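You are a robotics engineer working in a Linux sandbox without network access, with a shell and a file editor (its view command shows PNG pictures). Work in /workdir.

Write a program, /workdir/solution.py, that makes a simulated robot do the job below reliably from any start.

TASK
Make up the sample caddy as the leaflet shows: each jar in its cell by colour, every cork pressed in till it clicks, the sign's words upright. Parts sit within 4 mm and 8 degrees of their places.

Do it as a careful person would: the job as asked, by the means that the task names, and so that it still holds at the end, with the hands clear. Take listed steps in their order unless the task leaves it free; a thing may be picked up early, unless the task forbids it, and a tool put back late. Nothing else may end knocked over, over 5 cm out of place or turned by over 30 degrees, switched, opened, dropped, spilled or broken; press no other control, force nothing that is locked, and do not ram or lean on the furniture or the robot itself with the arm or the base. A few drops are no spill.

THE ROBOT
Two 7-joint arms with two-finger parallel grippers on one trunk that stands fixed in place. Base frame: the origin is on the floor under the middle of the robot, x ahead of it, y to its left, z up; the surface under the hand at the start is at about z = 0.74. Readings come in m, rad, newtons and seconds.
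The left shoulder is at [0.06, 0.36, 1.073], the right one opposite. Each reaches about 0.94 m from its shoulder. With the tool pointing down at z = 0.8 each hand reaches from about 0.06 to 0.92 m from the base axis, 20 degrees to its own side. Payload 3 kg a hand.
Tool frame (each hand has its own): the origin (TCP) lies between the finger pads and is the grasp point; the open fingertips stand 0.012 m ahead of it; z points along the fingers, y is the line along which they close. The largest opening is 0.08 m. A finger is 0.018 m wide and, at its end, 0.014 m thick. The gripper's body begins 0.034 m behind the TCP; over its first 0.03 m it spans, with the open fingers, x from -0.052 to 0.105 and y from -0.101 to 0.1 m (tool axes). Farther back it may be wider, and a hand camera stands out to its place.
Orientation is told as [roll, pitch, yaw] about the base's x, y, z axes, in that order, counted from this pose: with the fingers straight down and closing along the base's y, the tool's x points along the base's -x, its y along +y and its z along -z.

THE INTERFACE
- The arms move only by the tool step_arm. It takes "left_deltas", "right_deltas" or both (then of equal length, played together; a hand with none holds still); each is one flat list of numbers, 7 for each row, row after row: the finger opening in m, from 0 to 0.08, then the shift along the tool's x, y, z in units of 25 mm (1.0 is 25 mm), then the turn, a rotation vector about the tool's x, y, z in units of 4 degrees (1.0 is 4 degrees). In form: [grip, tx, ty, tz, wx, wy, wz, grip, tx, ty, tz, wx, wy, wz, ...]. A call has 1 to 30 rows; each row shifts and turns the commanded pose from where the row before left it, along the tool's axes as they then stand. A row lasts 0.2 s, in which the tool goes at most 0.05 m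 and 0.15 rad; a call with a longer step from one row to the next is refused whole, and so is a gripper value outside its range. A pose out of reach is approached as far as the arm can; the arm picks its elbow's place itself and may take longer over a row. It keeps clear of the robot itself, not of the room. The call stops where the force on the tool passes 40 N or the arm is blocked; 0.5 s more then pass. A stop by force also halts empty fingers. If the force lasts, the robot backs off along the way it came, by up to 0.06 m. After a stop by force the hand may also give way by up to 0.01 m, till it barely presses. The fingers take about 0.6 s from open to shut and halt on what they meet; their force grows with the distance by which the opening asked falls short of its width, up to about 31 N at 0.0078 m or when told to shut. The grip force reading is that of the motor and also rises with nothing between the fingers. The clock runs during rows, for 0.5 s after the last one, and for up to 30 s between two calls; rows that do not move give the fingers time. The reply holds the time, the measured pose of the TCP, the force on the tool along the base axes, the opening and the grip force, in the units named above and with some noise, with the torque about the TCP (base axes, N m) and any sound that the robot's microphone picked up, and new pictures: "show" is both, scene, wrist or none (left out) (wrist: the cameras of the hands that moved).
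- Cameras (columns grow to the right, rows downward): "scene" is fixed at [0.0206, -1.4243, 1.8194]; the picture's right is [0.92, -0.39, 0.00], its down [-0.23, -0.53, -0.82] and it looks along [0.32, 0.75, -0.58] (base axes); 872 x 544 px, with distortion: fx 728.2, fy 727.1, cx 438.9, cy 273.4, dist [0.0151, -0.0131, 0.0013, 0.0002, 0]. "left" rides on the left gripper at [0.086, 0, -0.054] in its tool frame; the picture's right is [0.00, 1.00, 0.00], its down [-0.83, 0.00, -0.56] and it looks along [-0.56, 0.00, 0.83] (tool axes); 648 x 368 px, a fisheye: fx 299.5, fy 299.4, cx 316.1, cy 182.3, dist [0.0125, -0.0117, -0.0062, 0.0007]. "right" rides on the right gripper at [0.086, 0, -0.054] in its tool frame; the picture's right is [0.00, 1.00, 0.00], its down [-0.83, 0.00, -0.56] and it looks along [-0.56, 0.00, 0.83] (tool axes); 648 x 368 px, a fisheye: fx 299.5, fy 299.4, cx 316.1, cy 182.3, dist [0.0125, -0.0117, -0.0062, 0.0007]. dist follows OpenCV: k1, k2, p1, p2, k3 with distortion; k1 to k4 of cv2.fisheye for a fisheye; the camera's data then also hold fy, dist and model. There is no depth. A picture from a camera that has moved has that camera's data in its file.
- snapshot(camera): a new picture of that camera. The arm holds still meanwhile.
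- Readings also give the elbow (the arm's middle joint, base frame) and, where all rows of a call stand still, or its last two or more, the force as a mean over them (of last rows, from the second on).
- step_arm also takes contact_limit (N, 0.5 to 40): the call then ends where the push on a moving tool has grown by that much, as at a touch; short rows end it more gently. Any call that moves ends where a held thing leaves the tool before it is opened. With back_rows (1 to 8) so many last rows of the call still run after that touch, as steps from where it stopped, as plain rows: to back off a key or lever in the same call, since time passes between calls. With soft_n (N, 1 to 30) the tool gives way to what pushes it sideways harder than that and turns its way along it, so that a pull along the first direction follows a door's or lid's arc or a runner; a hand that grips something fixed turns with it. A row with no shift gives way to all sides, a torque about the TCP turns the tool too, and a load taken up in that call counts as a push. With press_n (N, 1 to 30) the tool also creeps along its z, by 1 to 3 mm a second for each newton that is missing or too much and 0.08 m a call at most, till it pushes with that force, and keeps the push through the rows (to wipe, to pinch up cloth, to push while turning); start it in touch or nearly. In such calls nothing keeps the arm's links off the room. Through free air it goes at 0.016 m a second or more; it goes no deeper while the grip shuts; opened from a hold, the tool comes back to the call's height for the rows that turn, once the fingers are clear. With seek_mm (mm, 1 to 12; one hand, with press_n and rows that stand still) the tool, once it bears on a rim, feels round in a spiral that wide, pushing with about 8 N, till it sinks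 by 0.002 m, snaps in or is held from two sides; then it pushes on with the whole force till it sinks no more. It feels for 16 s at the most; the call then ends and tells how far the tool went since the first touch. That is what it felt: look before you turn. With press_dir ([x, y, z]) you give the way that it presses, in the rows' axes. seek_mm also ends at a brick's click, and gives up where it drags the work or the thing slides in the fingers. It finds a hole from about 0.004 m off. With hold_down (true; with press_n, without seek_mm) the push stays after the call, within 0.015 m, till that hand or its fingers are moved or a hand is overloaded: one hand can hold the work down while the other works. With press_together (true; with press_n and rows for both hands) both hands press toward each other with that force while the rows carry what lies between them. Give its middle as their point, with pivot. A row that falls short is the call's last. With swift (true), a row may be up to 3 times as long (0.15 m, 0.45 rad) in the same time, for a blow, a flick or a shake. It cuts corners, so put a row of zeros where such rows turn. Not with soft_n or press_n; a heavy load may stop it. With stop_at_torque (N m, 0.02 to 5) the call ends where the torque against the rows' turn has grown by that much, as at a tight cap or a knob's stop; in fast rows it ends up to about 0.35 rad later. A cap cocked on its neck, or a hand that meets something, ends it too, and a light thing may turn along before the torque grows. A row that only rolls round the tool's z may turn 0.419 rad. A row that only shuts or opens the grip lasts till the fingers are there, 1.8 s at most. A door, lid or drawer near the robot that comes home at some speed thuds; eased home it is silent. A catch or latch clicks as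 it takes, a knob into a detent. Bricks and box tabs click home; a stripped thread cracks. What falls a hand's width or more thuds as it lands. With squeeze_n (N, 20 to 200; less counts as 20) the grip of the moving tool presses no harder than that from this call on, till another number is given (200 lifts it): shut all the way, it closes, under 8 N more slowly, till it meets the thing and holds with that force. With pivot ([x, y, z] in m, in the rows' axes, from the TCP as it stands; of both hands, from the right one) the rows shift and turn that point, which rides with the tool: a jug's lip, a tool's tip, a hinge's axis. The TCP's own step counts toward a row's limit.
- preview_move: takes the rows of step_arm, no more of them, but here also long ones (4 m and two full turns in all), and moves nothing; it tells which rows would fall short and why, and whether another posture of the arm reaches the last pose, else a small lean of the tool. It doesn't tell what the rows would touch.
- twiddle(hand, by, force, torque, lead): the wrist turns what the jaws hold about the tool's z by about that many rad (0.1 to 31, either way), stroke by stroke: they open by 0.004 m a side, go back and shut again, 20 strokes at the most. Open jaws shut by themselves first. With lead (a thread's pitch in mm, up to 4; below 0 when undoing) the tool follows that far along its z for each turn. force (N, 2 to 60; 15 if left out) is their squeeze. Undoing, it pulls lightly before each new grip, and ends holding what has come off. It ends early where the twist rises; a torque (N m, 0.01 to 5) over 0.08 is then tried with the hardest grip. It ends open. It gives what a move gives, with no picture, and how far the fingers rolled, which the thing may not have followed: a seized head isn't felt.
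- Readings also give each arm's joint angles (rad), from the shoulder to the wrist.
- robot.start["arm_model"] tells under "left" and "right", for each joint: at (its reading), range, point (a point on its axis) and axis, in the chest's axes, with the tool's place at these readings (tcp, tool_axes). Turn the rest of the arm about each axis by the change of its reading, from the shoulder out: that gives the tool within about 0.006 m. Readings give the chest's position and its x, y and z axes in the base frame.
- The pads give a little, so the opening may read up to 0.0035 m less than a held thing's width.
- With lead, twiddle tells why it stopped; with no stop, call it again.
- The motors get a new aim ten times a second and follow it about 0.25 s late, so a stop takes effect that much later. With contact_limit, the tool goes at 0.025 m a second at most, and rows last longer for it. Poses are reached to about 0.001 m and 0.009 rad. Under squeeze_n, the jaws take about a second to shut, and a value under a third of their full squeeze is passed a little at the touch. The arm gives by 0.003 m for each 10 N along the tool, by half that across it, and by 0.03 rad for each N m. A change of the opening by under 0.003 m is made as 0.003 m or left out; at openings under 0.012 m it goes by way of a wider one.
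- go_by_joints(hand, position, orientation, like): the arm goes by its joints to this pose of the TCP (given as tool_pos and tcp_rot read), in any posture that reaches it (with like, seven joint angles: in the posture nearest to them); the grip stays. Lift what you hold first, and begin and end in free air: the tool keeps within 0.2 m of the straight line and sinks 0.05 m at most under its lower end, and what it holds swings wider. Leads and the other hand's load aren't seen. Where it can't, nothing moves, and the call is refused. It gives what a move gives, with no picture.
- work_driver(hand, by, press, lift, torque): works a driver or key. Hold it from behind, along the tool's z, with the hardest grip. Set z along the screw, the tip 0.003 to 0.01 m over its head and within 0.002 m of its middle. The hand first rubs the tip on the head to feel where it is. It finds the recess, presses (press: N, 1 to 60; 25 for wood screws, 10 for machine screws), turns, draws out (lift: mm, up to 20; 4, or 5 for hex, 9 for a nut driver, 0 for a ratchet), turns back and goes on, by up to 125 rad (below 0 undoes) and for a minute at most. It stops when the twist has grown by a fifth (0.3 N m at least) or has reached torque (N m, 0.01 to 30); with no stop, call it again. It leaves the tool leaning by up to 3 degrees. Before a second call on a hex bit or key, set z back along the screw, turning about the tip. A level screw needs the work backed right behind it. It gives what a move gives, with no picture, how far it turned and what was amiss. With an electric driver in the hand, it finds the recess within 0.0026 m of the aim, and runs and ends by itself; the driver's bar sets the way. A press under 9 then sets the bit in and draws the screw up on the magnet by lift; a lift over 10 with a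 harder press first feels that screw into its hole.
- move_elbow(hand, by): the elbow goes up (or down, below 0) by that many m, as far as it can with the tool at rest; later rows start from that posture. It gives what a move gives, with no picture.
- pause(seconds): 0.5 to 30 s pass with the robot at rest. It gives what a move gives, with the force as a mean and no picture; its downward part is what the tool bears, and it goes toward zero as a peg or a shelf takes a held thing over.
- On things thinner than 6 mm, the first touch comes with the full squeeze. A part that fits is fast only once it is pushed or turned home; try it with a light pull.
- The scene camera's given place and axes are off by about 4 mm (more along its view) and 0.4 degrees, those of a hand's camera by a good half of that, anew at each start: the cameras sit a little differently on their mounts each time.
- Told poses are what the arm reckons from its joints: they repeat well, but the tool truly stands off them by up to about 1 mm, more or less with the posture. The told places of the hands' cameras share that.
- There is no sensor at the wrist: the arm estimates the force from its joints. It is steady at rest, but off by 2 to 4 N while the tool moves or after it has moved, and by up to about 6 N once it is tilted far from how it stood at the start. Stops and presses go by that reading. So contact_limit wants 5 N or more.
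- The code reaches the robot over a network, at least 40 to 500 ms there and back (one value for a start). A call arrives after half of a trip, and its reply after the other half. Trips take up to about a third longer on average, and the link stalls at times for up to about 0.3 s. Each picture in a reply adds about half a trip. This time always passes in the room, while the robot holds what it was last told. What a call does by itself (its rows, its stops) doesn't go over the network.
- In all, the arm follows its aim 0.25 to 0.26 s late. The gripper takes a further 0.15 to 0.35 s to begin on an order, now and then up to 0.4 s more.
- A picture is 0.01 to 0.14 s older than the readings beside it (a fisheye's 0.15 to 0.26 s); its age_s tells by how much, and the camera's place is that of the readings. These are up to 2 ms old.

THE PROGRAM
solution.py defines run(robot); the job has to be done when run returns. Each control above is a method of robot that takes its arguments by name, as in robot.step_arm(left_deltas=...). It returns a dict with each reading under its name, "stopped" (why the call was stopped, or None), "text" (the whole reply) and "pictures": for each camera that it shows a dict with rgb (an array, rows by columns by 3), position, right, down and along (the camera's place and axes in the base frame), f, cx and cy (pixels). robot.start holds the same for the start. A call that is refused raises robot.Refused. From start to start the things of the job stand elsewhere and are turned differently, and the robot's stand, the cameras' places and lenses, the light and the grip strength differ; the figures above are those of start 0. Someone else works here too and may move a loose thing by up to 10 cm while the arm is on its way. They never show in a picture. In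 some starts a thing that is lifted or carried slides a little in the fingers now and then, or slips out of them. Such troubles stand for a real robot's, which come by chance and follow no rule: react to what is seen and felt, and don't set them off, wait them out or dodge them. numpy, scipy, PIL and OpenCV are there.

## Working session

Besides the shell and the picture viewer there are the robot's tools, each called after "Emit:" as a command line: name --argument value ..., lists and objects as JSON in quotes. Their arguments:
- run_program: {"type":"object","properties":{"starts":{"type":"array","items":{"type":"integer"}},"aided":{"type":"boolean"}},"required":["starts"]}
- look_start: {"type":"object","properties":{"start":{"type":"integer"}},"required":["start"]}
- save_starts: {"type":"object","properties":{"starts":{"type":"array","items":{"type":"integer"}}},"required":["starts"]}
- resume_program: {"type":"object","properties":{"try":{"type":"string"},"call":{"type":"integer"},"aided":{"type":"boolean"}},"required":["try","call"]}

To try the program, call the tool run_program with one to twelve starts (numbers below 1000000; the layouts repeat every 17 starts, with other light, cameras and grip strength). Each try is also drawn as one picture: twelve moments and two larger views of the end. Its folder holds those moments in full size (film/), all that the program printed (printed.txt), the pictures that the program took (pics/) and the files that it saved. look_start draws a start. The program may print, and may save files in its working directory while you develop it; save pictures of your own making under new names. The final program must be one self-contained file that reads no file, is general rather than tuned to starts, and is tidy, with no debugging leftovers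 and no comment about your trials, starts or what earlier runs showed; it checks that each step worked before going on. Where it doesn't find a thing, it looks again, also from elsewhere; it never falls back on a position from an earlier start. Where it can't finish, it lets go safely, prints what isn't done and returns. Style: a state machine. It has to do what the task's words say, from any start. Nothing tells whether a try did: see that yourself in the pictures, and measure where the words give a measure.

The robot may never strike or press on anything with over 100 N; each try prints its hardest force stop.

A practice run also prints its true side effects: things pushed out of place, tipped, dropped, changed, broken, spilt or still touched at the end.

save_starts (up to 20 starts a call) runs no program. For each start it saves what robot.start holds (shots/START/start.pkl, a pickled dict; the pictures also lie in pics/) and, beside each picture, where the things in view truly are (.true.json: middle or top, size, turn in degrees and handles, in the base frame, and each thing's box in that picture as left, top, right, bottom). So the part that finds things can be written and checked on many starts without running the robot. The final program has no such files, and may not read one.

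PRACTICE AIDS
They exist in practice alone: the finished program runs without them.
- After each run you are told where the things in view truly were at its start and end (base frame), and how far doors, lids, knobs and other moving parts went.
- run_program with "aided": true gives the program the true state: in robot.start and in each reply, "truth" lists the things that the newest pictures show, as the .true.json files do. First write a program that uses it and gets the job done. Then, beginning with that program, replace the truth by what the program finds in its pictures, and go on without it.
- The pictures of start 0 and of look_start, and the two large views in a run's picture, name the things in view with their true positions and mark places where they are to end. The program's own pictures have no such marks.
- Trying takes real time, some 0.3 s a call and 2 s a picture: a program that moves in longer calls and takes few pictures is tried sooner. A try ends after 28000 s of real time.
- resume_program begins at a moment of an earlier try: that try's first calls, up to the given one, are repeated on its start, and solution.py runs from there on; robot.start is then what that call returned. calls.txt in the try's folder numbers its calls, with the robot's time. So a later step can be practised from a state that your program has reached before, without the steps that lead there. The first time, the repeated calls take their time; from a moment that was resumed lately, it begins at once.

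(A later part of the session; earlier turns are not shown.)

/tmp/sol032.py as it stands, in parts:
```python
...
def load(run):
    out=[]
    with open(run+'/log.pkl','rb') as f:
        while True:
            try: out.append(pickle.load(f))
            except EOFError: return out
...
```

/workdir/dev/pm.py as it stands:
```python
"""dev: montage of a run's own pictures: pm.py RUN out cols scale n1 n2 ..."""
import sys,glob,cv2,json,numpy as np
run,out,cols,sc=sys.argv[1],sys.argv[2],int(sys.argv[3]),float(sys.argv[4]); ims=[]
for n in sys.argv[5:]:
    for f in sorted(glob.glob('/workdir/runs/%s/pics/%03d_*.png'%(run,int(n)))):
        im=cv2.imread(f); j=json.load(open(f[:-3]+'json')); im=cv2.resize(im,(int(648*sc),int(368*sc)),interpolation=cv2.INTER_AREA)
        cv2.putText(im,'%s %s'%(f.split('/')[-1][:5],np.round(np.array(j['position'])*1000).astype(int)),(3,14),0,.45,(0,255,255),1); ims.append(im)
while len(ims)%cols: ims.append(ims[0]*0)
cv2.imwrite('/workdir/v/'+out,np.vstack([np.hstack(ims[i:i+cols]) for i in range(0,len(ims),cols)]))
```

Emit:
run_program --starts '[231,230,219,220]'

```text
start 231: the program ran to its end; ended at 1312 s after 412 calls; force stops 1, the hardest at 40 N; side effects: none; picture: runs/035_start231/film.png
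truly, at the start (base frame, m): sample caddy middle [0.721, 0.005, 0.762], turned -98.0 degrees; long divider middle [0.791, -0.222, 0.768], turned -90.0 degrees; short divider middle [0.746, -0.222, 0.768], turned -90.0 degrees; short divider middle [0.701, -0.222, 0.768], turned -90.0 degrees; sample jar middle [0.58, 0.273, 0.778], turned -90.0 degrees; sample jar middle [0.771, 0.376, 0.778], turned 26.0 degrees; sample jar middle [0.587, 0.384, 0.778], turned -150.0 degrees; sample jar middle [0.777, 0.238, 0.778], turned 67.0 degrees; sample jar middle [0.609, 0.204, 0.778], turned 20.0 degrees; sample jar middle [0.751, 0.308, 0.778], turned -90.0 degrees; sample spoon middle [0.786, -0.372, 0.802], turned -90.0 degrees; header sign middle [0.836, -0.222, 0.805], turned -90.0 degrees; cork stopper middle [0.925, -0.236, 0.751], turned -51.0 degrees; cork stopper middle [0.774, -0.437, 0.755], turned -140.0 degrees; cork stopper middle [0.907, -0.325, 0.751], turned 38.0 degrees; cork stopper middle [0.729, -0.336, 0.759], turned -3.0 degrees
truly, at the end (base frame, m): sample caddy middle [0.4, 0.02, 0.762], turned -90.0 degrees; long divider middle [0.393, 0.036, 0.774], turned -90.0 degrees; short divider middle [0.393, 0.011, 0.774], turned -180.0 degrees; short divider middle [0.393, 0.06, 0.774], turned -180.0 degrees; sample jar middle [0.418, 0.085, 0.784], turned -90.0 degrees; sample jar middle [0.417, 0.036, 0.784], turned 26.0 degrees; sample jar middle [0.418, -0.012, 0.784], turned -150.0 degrees; sample jar middle [0.368, 0.085, 0.784], turned 67.0 degrees; sample jar middle [0.37, 0.035, 0.784], turned 15.0 degrees; sample jar middle [0.368, -0.013, 0.784], turned -90.0 degrees; sample spoon middle [0.392, -0.061, 0.808], turned -91.0 degrees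; header sign middle [0.457, 0.036, 0.811], turned -90.0 degrees; cork stopper middle [0.37, 0.035, 0.816], turned -10.0 degrees; cork stopper middle [0.368, -0.013, 0.816], turned -117.0 degrees; cork stopper middle [0.928, -0.371, 0.751], turned 37.0 degrees; cork stopper middle [0.418, 0.085, 0.816], turned 11.0 degrees
Giving up: the cork of the purple jar offers no grip.
Not done: cork of the purple jar

start 230: the program ran to its end; ended at 848 s after 368 calls; force stops 1, the hardest at 40 N; side effects: none; picture: runs/035_start230/film.png
truly, at the start (base frame, m): sample caddy middle [0.746, -0.032, 0.762], turned -90.0 degrees; long divider middle [0.841, -0.272, 0.768], turned -90.0 degrees; short divider middle [0.796, -0.272, 0.768], turned -90.0 degrees; short divider middle [0.751, -0.272, 0.768], turned -90.0 degrees; sample jar middle [0.625, 0.254, 0.778], turned 168.0 degrees; sample jar middle [0.8, 0.399, 0.778], turned -17.0 degrees; sample jar middle [0.67, 0.468, 0.77], turned 172.0 degrees; sample jar middle [0.829, 0.146, 0.778], turned 63.0 degrees; sample jar middle [0.73, 0.165, 0.778], turned 111.0 degrees; sample jar middle [0.846, 0.242, 0.778], turned -138.0 degrees; sample spoon middle [0.836, -0.422, 0.802], turned -90.0 degrees; header sign middle [0.886, -0.272, 0.805], turned -90.0 degrees; cork stopper middle [0.673, -0.297, 0.759], turned -19.0 degrees; cork stopper middle [0.865, -0.044, 0.751], turned -156.0 degrees; cork stopper middle [0.562, -0.122, 0.751], turned -117.0 degrees; cork stopper middle [0.683, -0.533, 0.751], turned -9.0 degrees
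truly, at the end (base frame, m): sample caddy middle [0.399, 0.019, 0.762], turned -90.0 degrees; long divider middle [0.392, 0.036, 0.774], turned -90.0 degrees; short divider middle [0.392, 0.011, 0.774], turned -180.0 degrees; short divider middle [0.391, 0.06, 0.774], turned -180.0 degrees; sample jar middle [0.417, 0.085, 0.784], turned 168.0 degrees; sample jar middle [0.417, 0.037, 0.784], turned 19.0 degrees; sample jar middle [0.417, -0.014, 0.784], turned 172.0 degrees; sample jar middle [0.367, 0.084, 0.784], turned 63.0 degrees; sample jar middle [0.369, 0.036, 0.784], turned 111.0 degrees; sample jar middle [0.368, -0.013, 0.784], turned -139.0 degrees; sample spoon middle [0.391, -0.061, 0.808], turned -90.0 degrees; header sign middle [0.454, 0.036, 0.811], turned -90.0 degrees; cork stopper middle [0.369, 0.036, 0.816], turned -15.0 degrees; cork stopper middle [0.417, 0.037, 0.816], turned 155.0 degrees; cork stopper middle [0.417, -0.014, 0.816], turned -117.0 degrees; cork stopper middle [0.417, 0.085, 0.816], turned -10.0 degrees

start 219: the program ran to its end; ended at 861 s after 369 calls; force stops 0; side effects: none; picture: runs/035_start219/film.png
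truly, at the start (base frame, m): sample caddy middle [0.746, 0.068, 0.762], turned -90.0 degrees; long divider middle [0.841, -0.172, 0.768], turned -90.0 degrees; short divider middle [0.796, -0.172, 0.768], turned -90.0 degrees; short divider middle [0.751, -0.172, 0.768], turned -90.0 degrees; sample jar middle [0.621, 0.423, 0.778], turned -155.0 degrees; sample jar middle [0.839, 0.47, 0.778], turned 104.0 degrees; sample jar middle [0.718, 0.476, 0.778], turned 52.0 degrees; sample jar middle [0.767, 0.216, 0.778], turned -52.0 degrees; sample jar middle [0.618, 0.228, 0.778], turned -40.0 degrees; sample jar middle [0.806, 0.387, 0.778], turned -91.0 degrees; sample spoon middle [0.836, -0.322, 0.802], turned -90.0 degrees; header sign middle [0.886, -0.172, 0.805], turned -90.0 degrees; cork stopper middle [0.776, -0.052, 0.756], turned -172.0 degrees; cork stopper middle [0.713, -0.156, 0.759], turned -113.0 degrees; cork stopper middle [0.583, 0.007, 0.751], turned -78.0 degrees; cork stopper middle [0.537, -0.077, 0.751], turned -80.0 degrees
truly, at the end (base frame, m): sample caddy middle [0.401, 0.019, 0.762], turned -90.0 degrees; long divider middle [0.393, 0.035, 0.774], turned -90.0 degrees; short divider middle [0.393, 0.011, 0.774], turned 180.0 degrees; short divider middle [0.393, 0.06, 0.774], turned -180.0 degrees; sample jar middle [0.42, 0.084, 0.784], turned -155.0 degrees; sample jar middle [0.419, 0.037, 0.784], turned 104.0 degrees; sample jar middle [0.417, -0.014, 0.784], turned 52.0 degrees; sample jar middle [0.369, 0.086, 0.784], turned -56.0 degrees; sample jar middle [0.37, 0.034, 0.784], turned -41.0 degrees; sample jar middle [0.369, -0.013, 0.784], turned -82.0 degrees; sample spoon middle [0.392, -0.061, 0.808], turned -91.0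 degrees; header sign middle [0.457, 0.035, 0.811], turned -90.0 degrees; cork stopper middle [0.369, 0.086, 0.816], turned 129.0 degrees; cork stopper middle [0.37, 0.034, 0.816], turned -116.0 degrees; cork stopper middle [0.417, -0.014, 0.816], turned -78.0 degrees; cork stopper middle [0.419, 0.037, 0.816], turned -36.0 degrees

start 220: the program ran to its end; ended at 946 s after 376 calls; force stops 0; side effects: none; picture: runs/035_start220/film.png
truly, at the start (base frame, m): sample caddy middle [0.776, 0.095, 0.762], turned 178.0 degrees; long divider middle [0.891, -0.172, 0.768], turned -90.0 degrees; short divider middle [0.846, -0.172, 0.768], turned -90.0 degrees; short divider middle [0.801, -0.172, 0.768], turned -90.0 degrees; sample jar middle [0.681, 0.358, 0.778], turned -77.0 degrees; sample jar middle [0.851, 0.507, 0.778], turned 47.0 degrees; sample jar middle [0.65, 0.429, 0.778], turned 81.0 degrees; sample jar middle [0.838, 0.235, 0.778], turned -2.0 degrees; sample jar middle [0.675, 0.247, 0.778], turned 9.0 degrees; sample jar middle [0.851, 0.358, 0.778], turned -90.0 degrees; sample spoon middle [0.886, -0.322, 0.802], turned -90.0 degrees; header sign middle [0.936, -0.172, 0.805], turned -90.0 degrees; cork stopper middle [0.648, -0.131, 0.759], turned 127.0 degrees; cork stopper middle [0.782, -0.304, 0.759], turned 72.0 degrees; cork stopper middle [0.544, -0.064, 0.751], turned 105.0 degrees; cork stopper middle [0.665, -0.045, 0.756], turned 179.0 degrees
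truly, at the end (base frame, m): sample caddy middle [0.44, 0.022, 0.762], turned -90.0 degrees; long divider middle [0.433, 0.039, 0.774], turned -90.0 degrees; short divider middle [0.432, 0.014, 0.774], turned -180.0 degrees; short divider middle [0.433, 0.063, 0.774], turned 180.0 degrees; sample jar middle [0.458, 0.088, 0.784], turned -77.0 degrees; sample jar middle [0.458, 0.039, 0.784], turned 47.0 degrees; sample jar middle [0.459, -0.01, 0.784], turned 81.0 degrees; sample jar middle [0.409, 0.087, 0.784], turned -2.0 degrees; sample jar middle [0.408, 0.039, 0.784], turned 10.0 degrees; sample jar middle [0.408, -0.011, 0.784], turned -90.0 degrees; sample spoon middle [0.432, -0.058, 0.808], turned -90.0 degrees; header sign middle [0.496, 0.039, 0.811], turned -90.0 degrees; cork stopper middle [0.408, -0.011, 0.816], turned 127.0 degrees; cork stopper middle [0.409, 0.087, 0.816], turned 73.0 degrees; cork stopper middle [0.458, 0.039, 0.816], turned 115.0 degrees; cork stopper middle [0.408, 0.039, 0.816], turned 156.0 degrees
```

```bash
cd /workdir; cp solution.py /tmp/final_b.py; rm -rf src_v9; cp -r src src_v9; for s in 231; do ls runs/035_start$s/pics | grep png | sed 's/\.png//; s/_left/l/; s/_right/r/' | tr '\n' ' '; done; echo; python3 - <<'E'
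import json,glob,numpy as np
print([(f.split('/')[-1][:5],np.round(np.array(json.load(open(f))['position'])*1000).astype(int).tolist()) for f in sorted(glob.glob('runs/035_start231/pics/*.json')) if int(f.split('/')[-1][:3])>215 and json.load(open(f))['position'][0]>0.58])
E
```

```text
000l 000r 000_scene 001l 001r 002l 002r 004l 004r 005l 005r 009r 021r 023r 024r 027l 029l 030l 033r 035r 043l 053r 055r 061r 069r 075r 077r 078r 084r 092r 098r 099r 101r 106r 114r 120r 124r 133l 142l 150l 151l 156l 163l 164l 169l 176l 178l 182l 190l 191l 195l 203l 204l 208l 216l 219l 228r 229r 230r 232r 233r 238r 245r 250r 252r 256r 263r 269r 270r 274r 282r 287r 288r 289r 290r 299r 303r 311r 316r 317r 318r 319r 323r 324r 325r 326r 327r 329r 336r 338r 347r 351r 358r 364r 365r 366r 369r 370r 371r 372r 374r 376r 377r 378r 381r 382r 383r 384r 386r 387r 388r 390r 392r 393r 394r 395r 398r 399r 400r 401r 403r 404r 405r 407r 409r 410r 411r 412r 414r 416r 417r 418r 420r 421r 422r 423r 425r 426r 434r 441r 443l 444r 457l 459r 460r 468r 
[('229_r', [628, -19, 1031]), ('230_r', [669, -359, 1031]), ('270_r', [679, -247, 866]), ('288_r', [771, -570, 830]), ('289_r', [707, -474, 908]), ('290_r', [769, -569, 830]), ('317_r', [788, -278, 906]), ('318_r', [814, -412, 906]), ('319_r', [927, -327, 902]), ('323_r', [773, -218, 968]), ('324_r', [782, -440, 967]), ('325_r', [779, -192, 874]), ('326_r', [780, -286, 874]), ('327_r', [616, -221, 940]), ('329_r', [705, -307, 877]), ('336_r', [635, -346, 877]), ('338_r', [886, -270, 898]), ('365_r', [811, -316, 906]), ('366_r', [813, -423, 906]), ('369_r', [799, -257, 967]), ('370_r', [795, -480, 967]), ('372_r', [589, -270, 934]), ('377_r', [812, -316, 905]), ('378_r', [812, -422, 904]), ('381_r', [798, -257, 968]), ('382_r', [794, -480, 967]), ('383_r', [693, -377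, 934]), ('384_r', [668, -470, 934]), ('386_r', [671, -354, 1000]), ('387_r', [651, -510, 1000]), ('388_r', [813, -314, 905]), ('390_r', [812, -422, 905]), ('392_r', [798, -256, 967]), ('393_r', [795, -479, 967]), ('394_r', [813, -314, 905]), ('395_r', [811, -422, 905]), ('398_r', [798, -257, 966]), ('399_r', [794, -479, 967]), ('400_r', [813, -313, 905]), ('401_r', [811, -422, 905]), ('403_r', [797, -256, 966]), ('404_r', [794, -479, 967]), ('405_r', [813, -314, 904]), ('407_r', [812, -422, 905]), ('409_r', [798, -258, 966]), ('410_r', [795, -480, 968]), ('411_r', [813, -315, 905]), ('412_r', [812, -424, 905]), ('414_r', [798, -257, 966]), ('416_r', [794, -480, 968]), ('417_r', [814, -315, 905]), ('418_r', [812, -424, 905]), ('420_r', [798, -258, 967]), ('421_r', [794, -482, 966]), ('422_r', [813, -316, 905]), ('423_r', [811, -424, 904]), ('425_r', [627, -412, 1019]), ('426_r', [719, -496, 956]), ('460_r', [634, -346, 877]), ('468_r', [702, -307, 875])]
```

```bash
cd /workdir; cmp solution.py /tmp/final_b.py && echo same; ls; wc -l solution.py; ls -d */ | head -50
```

```text
same
__pycache__
data
dev
mont.py
pics
runs
shots
solution.py
src
src_v3
src_v4
src_v5
src_v6
src_v7
src_v8
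src_v9
start0
v
2715 solution.py
__pycache__/
data/
dev/
pics/
runs/
shots/
src/
src_v3/
src_v4/
src_v5/
src_v6/
src_v7/
src_v8/
src_v9/
start0/
v/
```

```bash
cd /workdir; python3 dev/pm.py 035_start231 a.png 3 0.75 317 318 319 323 324 338 365 366 367; cat runs/035_start231/printed.txt | tail -20; ls runs/035_start231
```

```text
Giving up: the cork of the purple jar offers no grip.
Not done: cork of the purple jar
calls.txt
film
film.png
pics
printed.txt
solution.py
```

View /workdir/v/a.png

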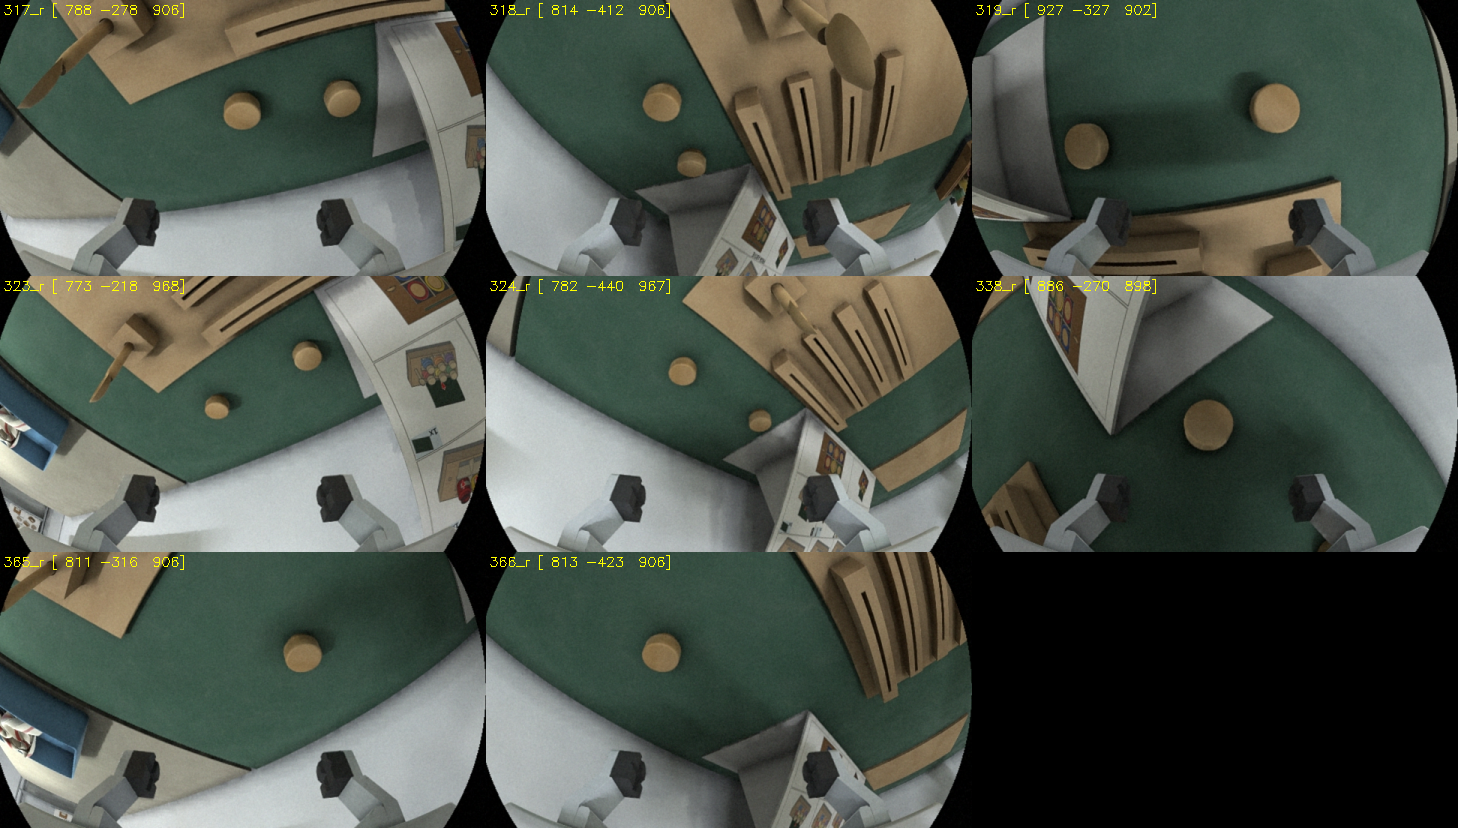

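```bash
cd /workdir; grep -n "def cramped_grip\|def round_grip\|stretch\|offers no grip" solution.py; grep -n "" runs/035_start231/calls.txt | sed -n '355,375p' | cut -c1-220
```

```text
1107:    def stretch(self, pose):
1117:        return all(0.26 < self.stretch(pose) < 0.716 and abs(self.wrist_turn(pose)) < 152 for pose in poses)
1277:def round_grips(shape, pose):
1580:            if (arm.reaches(pose) and arm.stretch(pose) < 0.70 and origin(pose)[2] < 1.09
1716:    def round_grip(self, arm, thing, must_stand=False):
1719:        grips = [grip for grip in round_grips(shape, pose) if arm.stretch(pose @ grip) < 0.705 and arm.reaches(pose @ grip)]
1730:    def cramped_grip(self, arm, thing):
1737:            return (0.0005 * changes @ changes - min(room, 0.007) + 200 * max(0, arm.stretch(pose @ grip) - 0.708) ** 2
1743:            if arm.stretch(pose @ bent_grip(plain, changes)) < 0.725:
1774:        raise thing.missed("offers no grip")
2320:                options.append((-abs(tilt) - 100 * max(0.68, arm.stretch(caddy.pose @ grip))
2336:            raise Trouble("the caddy offers no grip")
2541:            raise self.part.missed("offers no grip")
2606:            raise Trouble(f"the {part.name} offers no grip")
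2622:            raise part.missed("offers no grip")
2642:        for stretch in (arc[1:2], arc[2:6], arc[6:]):
2643:            arm.go(*[moved(pose, lift) for pose in stretch], step=0.004)
355:355 1114.5 s step_arm
356:356 1118.5 s step_arm
357:357 1133.3 s step_arm
358:358 1138.0 s step_arm
359:359 1147.5 s step_arm
360:360 1151.8 s step_arm
361:361 1155.9 s step_arm
362:362 1170.6 s step_arm
363:363 1175.4 s step_arm
364:364 1185.1 s step_arm
365:365 1189.3 s step_arm
366:366 1193.5 s step_arm
367:367 1208.1 s step_arm
368:368 1212.8 s step_arm
369:369 1224.3 s step_arm
370:370 1228.6 s step_arm
371:371 1229.6 s step_arm
372:372 1231.4 s step_arm
373:373 1232.6 s step_arm
374:374 1234.6 s step_arm
375:375 1236.1 s step_arm
```

```bash
cd /workdir; awk '/def round_grip/,/def [a-z_]+\(self.*zzz/' solution.py | head -190
```

```text
def round_grips(shape, pose):
    """Tool poses, in its own frame, that take a jar or a cork; the plainest first."""
    lean, top_side = angle(pose[:3, 2], Z), heading(pose[2, :3])
    if lean < 40:
        top = shape.height - 0.0015 * (shape is CORK)
        return [face_grip((0, 0, top - 0.00006 * abs(tilt)), spin, tilt)
                for tilt in (0, 10, -10, 20, -20, 30, 40, 47, 52) for spin in range(0, 360, 10)]
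    if lean > 140:
        return [face_grip(shape.centre, spin, 180 + tilt) for tilt in (45, 35, 20) for spin in range(0, 360, 15)]
    waist, backs = ((0, 0, 0.030), (-0.002, 0.002)) if shape is JAR else ((0, 0, 0.016), (0.002, 0.005))
    across = [face_grip(waist, roll, lean - slant) @ turn(Z, flip) for roll in (0, 15, -15, 30, -30)
              for slant in (45, 35, 25, 50, 10, 0, -15, -30, -45) for flip in (0, 180)]
    by_ends = [face_grip(shape.centre, roll, 90) @ turn(Z, flip)
               for roll in (0, 15, -15, 30, -30, 45, -45) for flip in (90, -90)]
    return [backed(turn(Z, top_side) @ grip, back) for grip in across + by_ends for back in backs]


def by_its_ends(grip):
    return abs(grip[2, 1]) > 0.7


def by_its_handle(hold):
    """Whether the fingers close across the spoon's breadth, and so not on the faces of its bowl."""
    return abs(hold[1, 0]) > 0.7


def bent_grip(grip, changes):
    """A grip on a round thing after three turns and two shifts, each from -1 to 1 of what the pads forgive."""
    slack = 20 if by_its_ends(grip) else 9
    return grip @ frame(axes=rotation(np.radians(changes[:3] * (slack, 12, slack)))) @ shift(
        0.004 * changes[3], 0, -0.004 * changes[4])


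def setting_pose(shape, hold, tilt):
    """The tool's pose that rests a round load at a tilt on the origin, with the least lean of the hand."""
    axis = (turn(Y, 180) @ hold)[:3, 2]
    tool = turn(unit(np.cross(axis, Z)), angle(axis, Z) - tilt) @ turn(Y, 180)
    return moved(tool, -apply(tool @ hold, shape.centre) * (1, 1, 0) - Z * lowest([(shape, tool @ hold)]))


def can_stand(shape, grip):
    """Whether a grip lets the hand set a round thing down so nearly upright that it falls on its foot."""
    tool = setting_pose(shape, inverse(grip), STANDING_TILTS[-1])
    return lowest([(hand_shape(50), tool)]) > 0.004


def width_in(shape, grip):
    """The opening that just goes round a thing."""
    return 2 * abs(apply(inverse(grip), shape.skin)[:, 1]).max()


def free_spots(views, area, half_sizes, wanted):
    """Spots of bare table with that much room about them, the nearest to the wanted one first."""
    spots, bare = colour_map(views, "table", TABLE + 0.008, area)
    window = np.ones([2 * round(size / 0.005) + 1 for size in half_sizes], np.uint8)
    solid = cv2.medianBlur((bare > 0.5).astype(np.uint8), 3)
    free = spots[cv2.erode(solid, window, borderValue=0) > 0] * (1, 1, 0) + TABLE * Z
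    return free[np.argsort(np.linalg.norm(free[:, :2] - wanted, axis=1))]


# ------------------------------------------------------------------ what stands where

class Stage(enum.Enum):
    LOOSE = enum.auto()
    PUT_IN = enum.auto()
    PRESSED = enum.auto()
    DONE = enum.auto()


class Part(Thing):
    """A thing that goes into the caddy: its seat there, and how far above it it first meets a rim."""

    def __init__(self, name, shape, seat, entry, colour=None, in_rack=None):
        super().__init__(name, shape)
        self.seat, self.entry, self.colour = seat, entry, colour
        self.rack_seat = self.in_rack = in_rack
        self.stage = Stage.LOOSE
        self.searches = self.blind_looks = self.hard_grips = self.set_downs = self.shifts = 0
        self.insertions = self.presses = 0


def cell(colour):
    column, row = CELLS[colour]
    x, y = CAVITY_MIDDLE
    return shift(x + (1 - column) * CELL_PITCH, y + (0.5 - row) * CELL_PITCH, CADDY_FLOOR)


class Scene:
    """What is known of the table, and the looks that keep it true."""

    def __init__(self):
        self.caddy, self.rack, self.leaflet = Thing("caddy", CADDY), Thing("rack", RACK), Thing("leaflet", LEAFLET)
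        middle = shift(*CAVITY_MIDDLE, CADDY_FLOOR)
        self.dividers = [Part("long divider", LONG_DIVIDER, middle, 0.030, in_rack=shift(0, -0.045, 0))]
        for name, side, y in (("first", -1, -0.135), ("second", 1, -0.09)):
            seat = middle @ shift(side * CELL_PITCH / 2, 0, 0) @ turn(Z, -90)
            self.dividers.append(Part(f"{name} short divider", SHORT_DIVIDER, seat, 0.030, in_rack=shift(0, y, 0)))
        self.jars = {colour: Part(f"{colour} jar", JAR, cell(colour), 0.040, colour) for colour in CELLS}
        self.corks = [Part(f"cork of the {colour} jar", CORK, cell(colour) @ ON_JAR, 0.009, colour) for colour in CELLS]
        self.spoon = Part("spoon", SPOON, shift(*SPOON_HOLE, CADDY_FLOOR), 0.030, in_rack=shift(0.15, -0.05, 0))
        self.sign = Part("sign", SIGN, shift(*SLOT_MIDDLE, CADDY_FLOOR), 0.030, in_rack=np.eye(4))
        self.parts = [*self.dividers, *self.jars.values(), *self.corks, self.spoon, self.sign]
        self.loose_corks, self.room, self.boards = [], [], []
        self.area, self.overview = None, []
        self.empty_spots = []

    def bodies(self, *leaving_out):
        """All things of known place, as (shape, pose) pairs."""
        things = [self.caddy, self.rack, self.leaflet, *self.parts, *self.loose_corks]
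        return [thing.body for thing in things if thing.sure and thing not in leaving_out]

    def near(self, thing):
        """The bodies that could hide a thing."""
        return [(shape, pose) for shape, pose in self.bodies(thing)
                if shape.distance(apply(inverse(pose), thing.centre[None]))[0] < thing.shape.radius + 0.06]

    def ground_under(self, spot, margin):
        """The heights at which something may stand at a spot."""
        inside = -min(JAR_BOARD.distance(apply(inverse(pose), [(*spot[:2], TABLE + 0.004)]))[0]
                      for pose in self.boards + [self.rack.pose])
        return [BOARD] if inside > 0.0039 else [TABLE, BOARD] if inside > -margin else [TABLE]

    def on_rack(self, thing):
        return JAR_BOARD.distance(apply(inverse(self.rack.pose), [(*thing.centre[:2], TABLE + 0.004)]))[0] < 0

    def set_caddy(self, pose):
        for part in self.parts:
            if part.stage is not Stage.LOOSE:
                part.pose = pose @ inverse(self.caddy.pose) @ part.pose
        self.caddy.seen_at(pose)

    def set_rack(self, pose):
        self.rack.seen_at(pose)
        for part in self.parts:
            if part.in_rack is not None:
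                part.seen_at(pose @ part.in_rack)

    def see_caddy(self, views):
        score, pose = settle(CADDY, self.caddy.pose, views, 0.008, (-2, 0, 2), self.near(self.caddy))
        if score < 0.45:
            raise self.caddy.missed("is not where it was")
        self.set_caddy(pose)

    def see_rack(self, views):
        score, pose = settle(RACK, self.rack.pose, views, 0.012, (-3, 0, 3), self.near(self.rack))
        if score < 0.4:
            raise self.rack.missed("is not where it was")
        self.set_rack(pose)

    def see_surroundings(self, part, views):
        """Measures the caddy or the rack if a fallen part is near it, and does not hide it."""
        for thing, see in ((self.caddy, self.see_caddy), (self.rack, self.see_rack)):
            if gap(part.body, [thing.body]) < 0.05:
                with contextlib.suppress(Trouble):
                    see(views)
                thing.sure = True

    def see_leaflet(self, views):
        others = self.bodies(self.leaflet)
        if self.leaflet.sure:
            score, pose = settle(LEAFLET, self.leaflet.pose, views, 0.012, others=others)
        else:
            score, pose = find_leaflet(views, self.area, origin(self.rack.pose)[0] + 0.015, others)
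        if score > 0.5:
            self.leaflet.seen_at(pose)

    def see_jar(self, jar, views):
        score, pose = find_jar(jar.colour, views, self.area)
        if score > ROUND_MATCH:
            jar.seen_at(pose)

    def doubt(self, shape, pose):
        """A finding counts for less where a hand has already found nothing."""
        return 0.08 * sum(np.linalg.norm(apply(pose, shape.centre) - spot) < 0.02 for spot in self.empty_spots)

    def see_corks(self, views):
        """Adds the corks that the pictures show to the loose ones."""
        found = distinct((score - self.doubt(CORK, pose), pose) for score, pose in find_corks(views, self.area, self.bodies()))
        self.loose_corks += [Thing("cork", CORK, pose) for score, pose in found if score > ROUND_MATCH]

    def see_fallen(self, part, views, spot, reach):
        """Finds a plate or the spoon about a spot, and turns its frame so that its y points upward."""
        shape, others = part.shape, self.bodies(part) + [(JAR_BOARD, pose) for pose in self.boards]
        twins = [apply(pose, shape.centre) for other, pose in others if other is shape]
        likely = [part.pose] if part.sure else [self.rack.pose @ part.rack_seat, self.caddy.pose @ part.seat]
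        score, pose = best((score - self.doubt(shape, pose), pose)
                           for score, pose in find_fallen(shape, likely, spot, reach, views, others)
                           if all(np.linalg.norm(apply(pose, shape.centre) - twin) > 0.01 for twin in twins))
        if score < max(0.4, (0.47 if shape is SIGN else 0.55) - 0.025 * part.blind_looks):
            part.blind_looks += 1
```

```bash
cd /workdir; sed -n 1095,1125p solution.py; sed -n 1700,1860p solution.py
```

```text
        """The tool's swing from straight down and its yaw (rad), the yaw as the wrist can turn to it."""
        swing = swing_between(-Z, pose[:3, 2])[:3, :3]
        middle = heading(swing.T @ self.wrist(pose)[1]) - 45 * self.outward
        return np.r_[rotation_vector(swing)[:2], math.radians(middle + self.wrist_turn(pose))]

    def wrist(self, pose):
        """The wrist's place from the shoulder, and the way from it to the tool's axis."""
        along = pose[:3, 2]
        flange = origin(pose) - 0.207 * along - self.shoulder
        out = unit(flange - along * (flange @ along))
        return flange - 0.088 * out, out

    def stretch(self, pose):
        """How far the wrist is from the shoulder; the straight arm spans 0.72 m."""
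        return np.linalg.norm(self.wrist(pose)[0])

    def wrist_turn(self, pose):
        """About how far the last joint stands from the middle of its range."""
        return wrapped(heading(-self.wrist(pose)[1] @ pose[:3, :3]) + 45 * self.outward)

    def reaches(self, *poses):
        """A quick test of reach; `fits` is the thorough one."""
        return all(0.26 < self.stretch(pose) < 0.716 and abs(self.wrist_turn(pose)) < 152 for pose in poses)

    def fits(self, pose, obstacles):
        way = self.way([self.chain.tool, pose], 0.1, 0.3)
        postures = (self.chain.track(way + [pose], self.chain.rest, swivel)[-1:] for swivel in (None, *SWIVELS))
        return any(self.chain.strain([pose], posture, obstacles) < 0.05 for posture in postures)

    def strain(self, route, obstacles, swivel=None):
        """The strain along a route, if the arm takes the given swivel at its first pose."""
            grip, opening = (None, None) if aboard else self.any_grip(arm, thing)
            for x, y in (each for each in shifts if (each[0] if aboard else any(each) and grip is not None)):
                trail = [origin(start) + y * Y, origin(start) + (x, y, 0)]
                swept = [placed(start, spot) for leg in zip([origin(start)] + trail, trail) for spot in np.linspace(*leg, 6)]
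                scene.set_rack(swept[-1])
                if (apply(swept[-1], RACK.skin)[:, 1].min() > scene.area[2] - 0.03
                        and all(gap((RACK, pose), [other]) > room for pose in swept for other, room in zip(others, least))
                        and (aboard or self.can_grasp(arm, thing.pose @ grip, opening, thing, 0.005))):
                    return trail
        finally:
            scene.set_rack(start)
        return None

    def any_grip(self, arm, thing):
        return self.round_grip(arm, thing) or self.cramped_grip(arm, thing) or (None, None)

    def round_grip(self, arm, thing, must_stand=False):
        """The plainest (grip, opening) that takes a jar or a cork, or None; at best one that can stand it up."""
        shape, pose = thing.body
        grips = [grip for grip in round_grips(shape, pose) if arm.stretch(pose @ grip) < 0.705 and arm.reaches(pose @ grip)]
        if angle(pose[:3, 2], Z) < 40:
            usual = -45 * arm.outward
            grips.sort(key=lambda grip: angle(grip[:3, 2], -Z) + 0.04 * abs(wrapped(heading(-(pose @ grip)[:3, 0]) - usual)))
        standing = [grip for grip in grips if can_stand(shape, grip)]
        for group, least in itertools.product([standing] + [grips] * (not must_stand), (0.005, 0.002)):
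            for grip in group:
                if self.can_grasp(arm, pose @ grip, width_in(shape, grip) + 0.016, thing, least):
                    return grip, width_in(shape, grip) + 0.016
        return None

    def cramped_grip(self, arm, thing):
        """A (grip, opening) for a thing that is far off or hemmed in: the likeliest grips of each kind are bent to fit."""
        (shape, pose), obstacles = thing.body, self.fixtures(thing)

        def cost(changes, plain):
            grip = bent_grip(plain, changes)
            room = gap(arm.bodies(pose @ grip, width_in(shape, grip) + 0.009)[0], obstacles)
            return (0.0005 * changes @ changes - min(room, 0.007) + 200 * max(0, arm.stretch(pose @ grip) - 0.708) ** 2
                    + 0.0005 * max(0, abs(arm.wrist_turn(pose @ grip)) - 140))

        kinds = collections.defaultdict(list)
        for plain, tip, skew in itertools.product(round_grips(shape, pose), (0.7, -0.7), (0.7, -0.7)):
            changes = np.array([tip, 0, skew, 0, 1])
            if arm.stretch(pose @ bent_grip(plain, changes)) < 0.725:
                kinds[by_its_ends(plain), arm.wrist_turn(pose @ plain) > 0].append((changes, plain))
        trials = [trial for kind in kinds.values() for trial in sorted(kind, key=lambda trial: cost(*trial))[:3]]
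        trials = [(minimize(cost, changes, (plain,), "Powell", bounds=[(-1, 1)] * 5,
                            options=dict(xtol=0.1, ftol=0.02, maxfev=160)).x, plain) for changes, plain in trials]
        for changes, plain in sorted(trials, key=lambda trial: cost(*trial)):
            grip = bent_grip(plain, changes)
            if self.can_grasp(arm, pose @ grip, width_in(shape, grip) + 0.009, thing):
                return grip, width_in(shape, grip) + 0.009
        return None

    def take_round(self, arm, thing):
        """Measures a jar or a cork from close by, if need be from two sides, and takes it."""
        views = []
        for _ in range(4):
            grip, opening = self.any_grip(arm, thing)
            if grip is None:
                break
            before, arm.opening = thing.pose, 0.08
            views = views[-1:] + self.fly(arm, backed(thing.pose @ grip), look=True)
            if not self.scene.see_round(thing, views) and len(views) < 2:
                toward = heading(-arm.aim[:3, 0])
                views += self.look_at(arm, thing.centre, [toward + off for off in (60, -60, 40, -40, 20, -20, 0)], 0.17)
                self.scene.see_round(thing, views)
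                continue
            thing.pose = spun_like(thing.pose, before)
            if (angle(thing.pose[:3, 2], before[:3, 2]) < 12
                    and self.can_grasp(arm, thing.pose @ grip, opening, thing, 0.0)):
                arm.opening = opening
                self.close_on(arm, thing, thing.pose @ grip, (0.017, opening - 0.006))
                return
        raise thing.missed("offers no grip")

    def pass_sign(self, taker):
        """Hands the sign over; it stays in whichever hand is idle until its turn comes."""
        giver, sign = self.rig.other(taker), self.scene.sign
        self.park(taker)
        self.fly(giver, shift(0.46, 0, 0.90) @ turn(Z, -90) @ inverse(giver.hold))
        taker.opening = 0.03
        views = self.look_at(taker, sign.centre, [-yaw * taker.outward for yaw in (45, 30, 60)])
        poses = [giver.pose @ turn(Y, swing) @ giver.hold for swing in range(-20, 21, 2)]
        pose = search(SIGN, poses, views, grid((0.002, 0.012, 0.012), 0.002))[1]
        pose = fit(SIGN, pose, views, np.array([0.002, 0.003, 0.003, 2, 0.3, 0.3]))
        if match(SIGN, pose, views)[0] < 0.35:
            raise Trouble("the sign is not seen in the hand")
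        giver.take(sign, inverse(giver.pose) @ pose)
        grasp = pose @ usual_grip(SIGN, taker.outward)
        taker.go(backed(grasp, 0.1))
        self.close_on(taker, sign, grasp, PLATE_WIDTHS)
        giver.release(0.03)
        giver.go(backed(giver.aim))

    def free(self, arm):
        """Makes an arm ready for work."""
        if arm.load is self.scene.sign:
            self.pass_sign(self.rig.other(arm))
        self.make_room(arm)

    # ---- putting

    def spare_spots(self, arm, thing, room):
        """A few spots of bare table for a thing, on the arm's side."""
        spots = free_spots(self.scene.overview, (0.32, 0.66, -0.55, 0.55), (room, room), (0.45, 0.27 * arm.outward))
        for shape, pose in self.scene.bodies(thing):
            spots = spots[shape.distance(apply(inverse(pose), spots)) > room + 0.025]
        return spots[::25][:5]

    def set_down(self, arm):
        """Sets the load down on a free spot: upright or nearly so if the hand can get it there, or else lying."""
        thing = arm.load
        obstacles = self.obstacles(arm)
        for tilt, spot in itertools.product(STANDING_TILTS + (90, 105, 120), self.spare_spots(arm, thing, 0.035)):
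            tool = setting_pose(thing.shape, arm.hold, tilt)
            for pose in sorted((frame(spot) @ turn(Z, yaw) @ tool for yaw in range(0, 360, 30)), key=arm.effort):
                if (arm.reaches(pose, backed(pose)) and gap(arm.bodies(pose, arm.width + 0.012)[0], obstacles) > 0.003
                        and arm.fits(pose, obstacles) and (tilt < 45 or self.can_right(arm, pose @ arm.hold))):
                    self.fly(arm, moved(pose, 0.015 * Z))
                    arm.creep(moved(pose, -0.001 * Z), 6)
                    arm.release(arm.width + 0.012)
                    arm.go(backed(arm.aim, 0.07))
                    thing.seen_at(frame(spot) if tilt < 45 else thing.pose)
                    return
        raise Trouble(f"there is no place to set the {thing.name} down")

    def can_right(self, arm, pose):
        """Whether the load, if it is round and laid down like this, can then be taken so as to stand it up."""
        shape = arm.load.shape
        return (shape not in (JAR, CORK) or angle(pose[:3, 2], Z) > 100
                or self.round_grip(arm, Thing(arm.load.name, shape, pose), must_stand=True) is not None)

    def seat_of(self, arm, part):
        """The part's seat in the caddy, or None; a round part is turned so that the hand has the most room."""
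        if part.shape is SPOON and by_its_handle(arm.hold):
            seats = [part.seat @ turn(Z, spin) for spin in (0, 180, 20, -20, 160, -160, 45, -45, 135, -135, 90, -90)]
            return next((seat for seat in seats if self.can_grasp(
                arm, self.scene.caddy.pose @ seat @ inverse(arm.hold), 0.02, part, 0.0)), None)
        if part.shape not in (JAR, CORK):
            return part.seat
        if angle(arm.hold[:3, 2], -Z) > 25:
            return None
        obstacles = self.fixtures(part, self.scene.jars[part.colour])
        options = []
        for spin in range(0, 360, 15):
            seat = part.seat @ turn(Z, spin)
            tool = self.scene.caddy.pose @ seat @ inverse(arm.hold)
            if arm.reaches(tool, moved(tool, 0.06 * Z)):
                room = gap(arm.bodies(tool, arm.width + 0.008)[0], obstacles)
                if room > -0.001:
                    options.append((0.0003 * arm.effort(tool) - min(room, 0.003), spin, seat, tool))
        return next((seat for _, _, seat, tool in sorted(options) if arm.fits(tool, obstacles)), None)

    def square_up(self, arm, part):
        """Presses a divider on the caddy's rim, which rights it if it has swung in the fingers and shows how it is held."""
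        x, y = CAVITY_MIDDLE
        spot = (x, CAVITY_Y[1] + 0.008) if part.shape is LONG_DIVIDER else (CAVITY_X[1] + 0.012, y)
        on_rim = self.scene.caddy.pose @ placed(part.seat, (*spot, CADDY_TOP)) @ inverse(arm.hold)
        self.scene.see_caddy(self.fly(arm, moved(on_rim, 0.03 * Z), look=True))
        arm.creep(moved(on_rim, -0.006 * Z), 8)
```

```bash
cd /workdir; grep -n "MAKE_WAY\|def make_way\|def give_up\|Giving up" solution.py; awk '/def make_way/,/def zzzz/' solution.py | head -90; ls runs/035_start231/pics | tail -40 | tr '\n' ' '
```

```text
2203:    MAKE_WAY = enum.auto()
2255:        print(f"Giving up: {trouble}.")
2470:    def make_way(self):
2497:            return State.MAKE_WAY
2689:    def give_up(self):
    def make_way(self):
        """Gets at a jar or a cork that is far off or hemmed in, if need be by sliding the rack aside."""
        scene, part = self.scene, self.part
        self.arm = arm = min(self.rig.arms, key=lambda each: np.linalg.norm(each.shoulder - part.centre))
        self.free(arm)
        views = self.look_about(arm, part.centre, 0.2)
        scene.see_leaflet(views)
        scene.see_round(part, views)
        part.hard_grips += 1
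        in_the_way = not self.round_grip(arm, part) and (
            scene.on_rack(part) or part.hard_grips > 1 or not self.cramped_grip(arm, part))
        if in_the_way and (trail := self.way_for_rack(arm, part)):
            start = origin(scene.rack.pose)
            riders = [thing for thing in (part, *scene.loose_corks) if scene.on_rack(thing)]
            self.rack_trail += [start, trail[0]]
            self.slide_rack(trail)
            for thing in riders:
                thing.pose = moved(thing.pose, origin(scene.rack.pose) - start)
            self.free(arm)
        self.take_round(arm, part)
        return State.STAND_UP

    def take(self):
        part = self.part
        part.insertions = 0
        arm = next((each for each in self.usual_arms(part) if self.round_grip(each, part)), None)
        if arm is None:
            return State.MAKE_WAY
        self.arm = arm
        self.free(arm)
        self.take_round(arm, part)
        return State.STAND_UP if angle(part.pose[:3, 2], Z) > 12 else State.INSERT

    def stand_up(self):
        """A jar or a cork that is held aslant is set down, to be taken anew from above."""
        self.set_down(self.arm)
        self.part.set_downs += 1
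        if self.part.set_downs > 3:
            raise Trouble(f"the {self.part.name} does not stand up")
        return State.CHOOSE

    def insert(self):
        scene, arm, part = self.scene, self.arm, self.part
        self.make_room(arm)
        if part.shape is CORK:
            part.seat = inverse(scene.caddy.pose) @ scene.jars[part.colour].pose @ ON_JAR
        seat = self.seat_of(arm, part)
        if seat is None or (part.shape in (JAR, CORK) and part.insertions > 1):
            return State.STAND_UP
        if part.shape in DIVIDERS and part.insertions:
            self.square_up(arm, part)
        home = self.hover(arm, part, seat)
        part.insertions, part.presses, self.rig.clicked = part.insertions + 1, 0, False
        if part is scene.sign:
            self.start_in_slot(arm, part, home)
        else:
            self.line_up(arm, moved(home, part.entry * Z))
        self.sink(arm, part, home)
        arm.release(arm.width + 0.01)
        askew = part is scene.spoon and by_its_handle(arm.hold)
        if askew:
            part.seen_at(scene.caddy.pose @ seat)
        else:
            part.stage = Stage.PUT_IN
        arm.go(backed(arm.aim, 0.05) if part is scene.spoon else moved(arm.aim, 0.05 * Z))
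        return State.TURN_SPOON if askew else State.PRESS

    def turn_spoon(self):
        """A spoon that has gone in by its handle is taken by its bowl, to be put in facing as the leaflet shows."""
        self.part.insertions = 0
        if not self.take_fallen(self.arm, self.part):
            raise self.part.missed("offers no grip")
        self.draw_out(self.arm, 0.035)
        return State.INSERT

    def press(self):
        """Dividers and corks are pressed home; the other parts sink by their weight."""
        part = self.part
        if part.stage is Stage.PUT_IN and part.shape in (*DIVIDERS, CORK):
            part.presses += 1
            height = self.tamp(self.arm, part, 30 if part.shape is CORK else 10 * part.presses)
            part.pose = moved(self.scene.caddy.pose @ part.seat, height * Z)
            if height < -0.004:
                part.stage = Stage.LOOSE
                raise part.missed("is not in its place")
            if height > 0.0025 or (part.shape is CORK and not self.rig.clicked and part.presses < 3):
                part.stage = Stage.PUT_IN if part.presses < 3 else Stage.LOOSE
                raise Trouble(f"the {part.name} is not home")
        part.stage = Stage.PRESSED
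        return State.CHECK
411_right.json 411_right.png 412_right.json 412_right.png 414_right.json 414_right.png 416_right.json 416_right.png 417_right.json 417_right.png 418_right.json 418_right.png 420_right.json 420_right.png 421_right.json 421_right.png 422_right.json 422_right.png 423_right.json 423_right.png 425_right.json 425_right.png 426_right.json 426_right.png 434_right.json 434_right.png 441_right.json 441_right.png 443_left.json 443_left.png 444_right.json 444_right.png 457_left.json 457_left.png 459_right.json 459_right.png 460_right.json 460_right.png 468_right.json 468_right.png 
```

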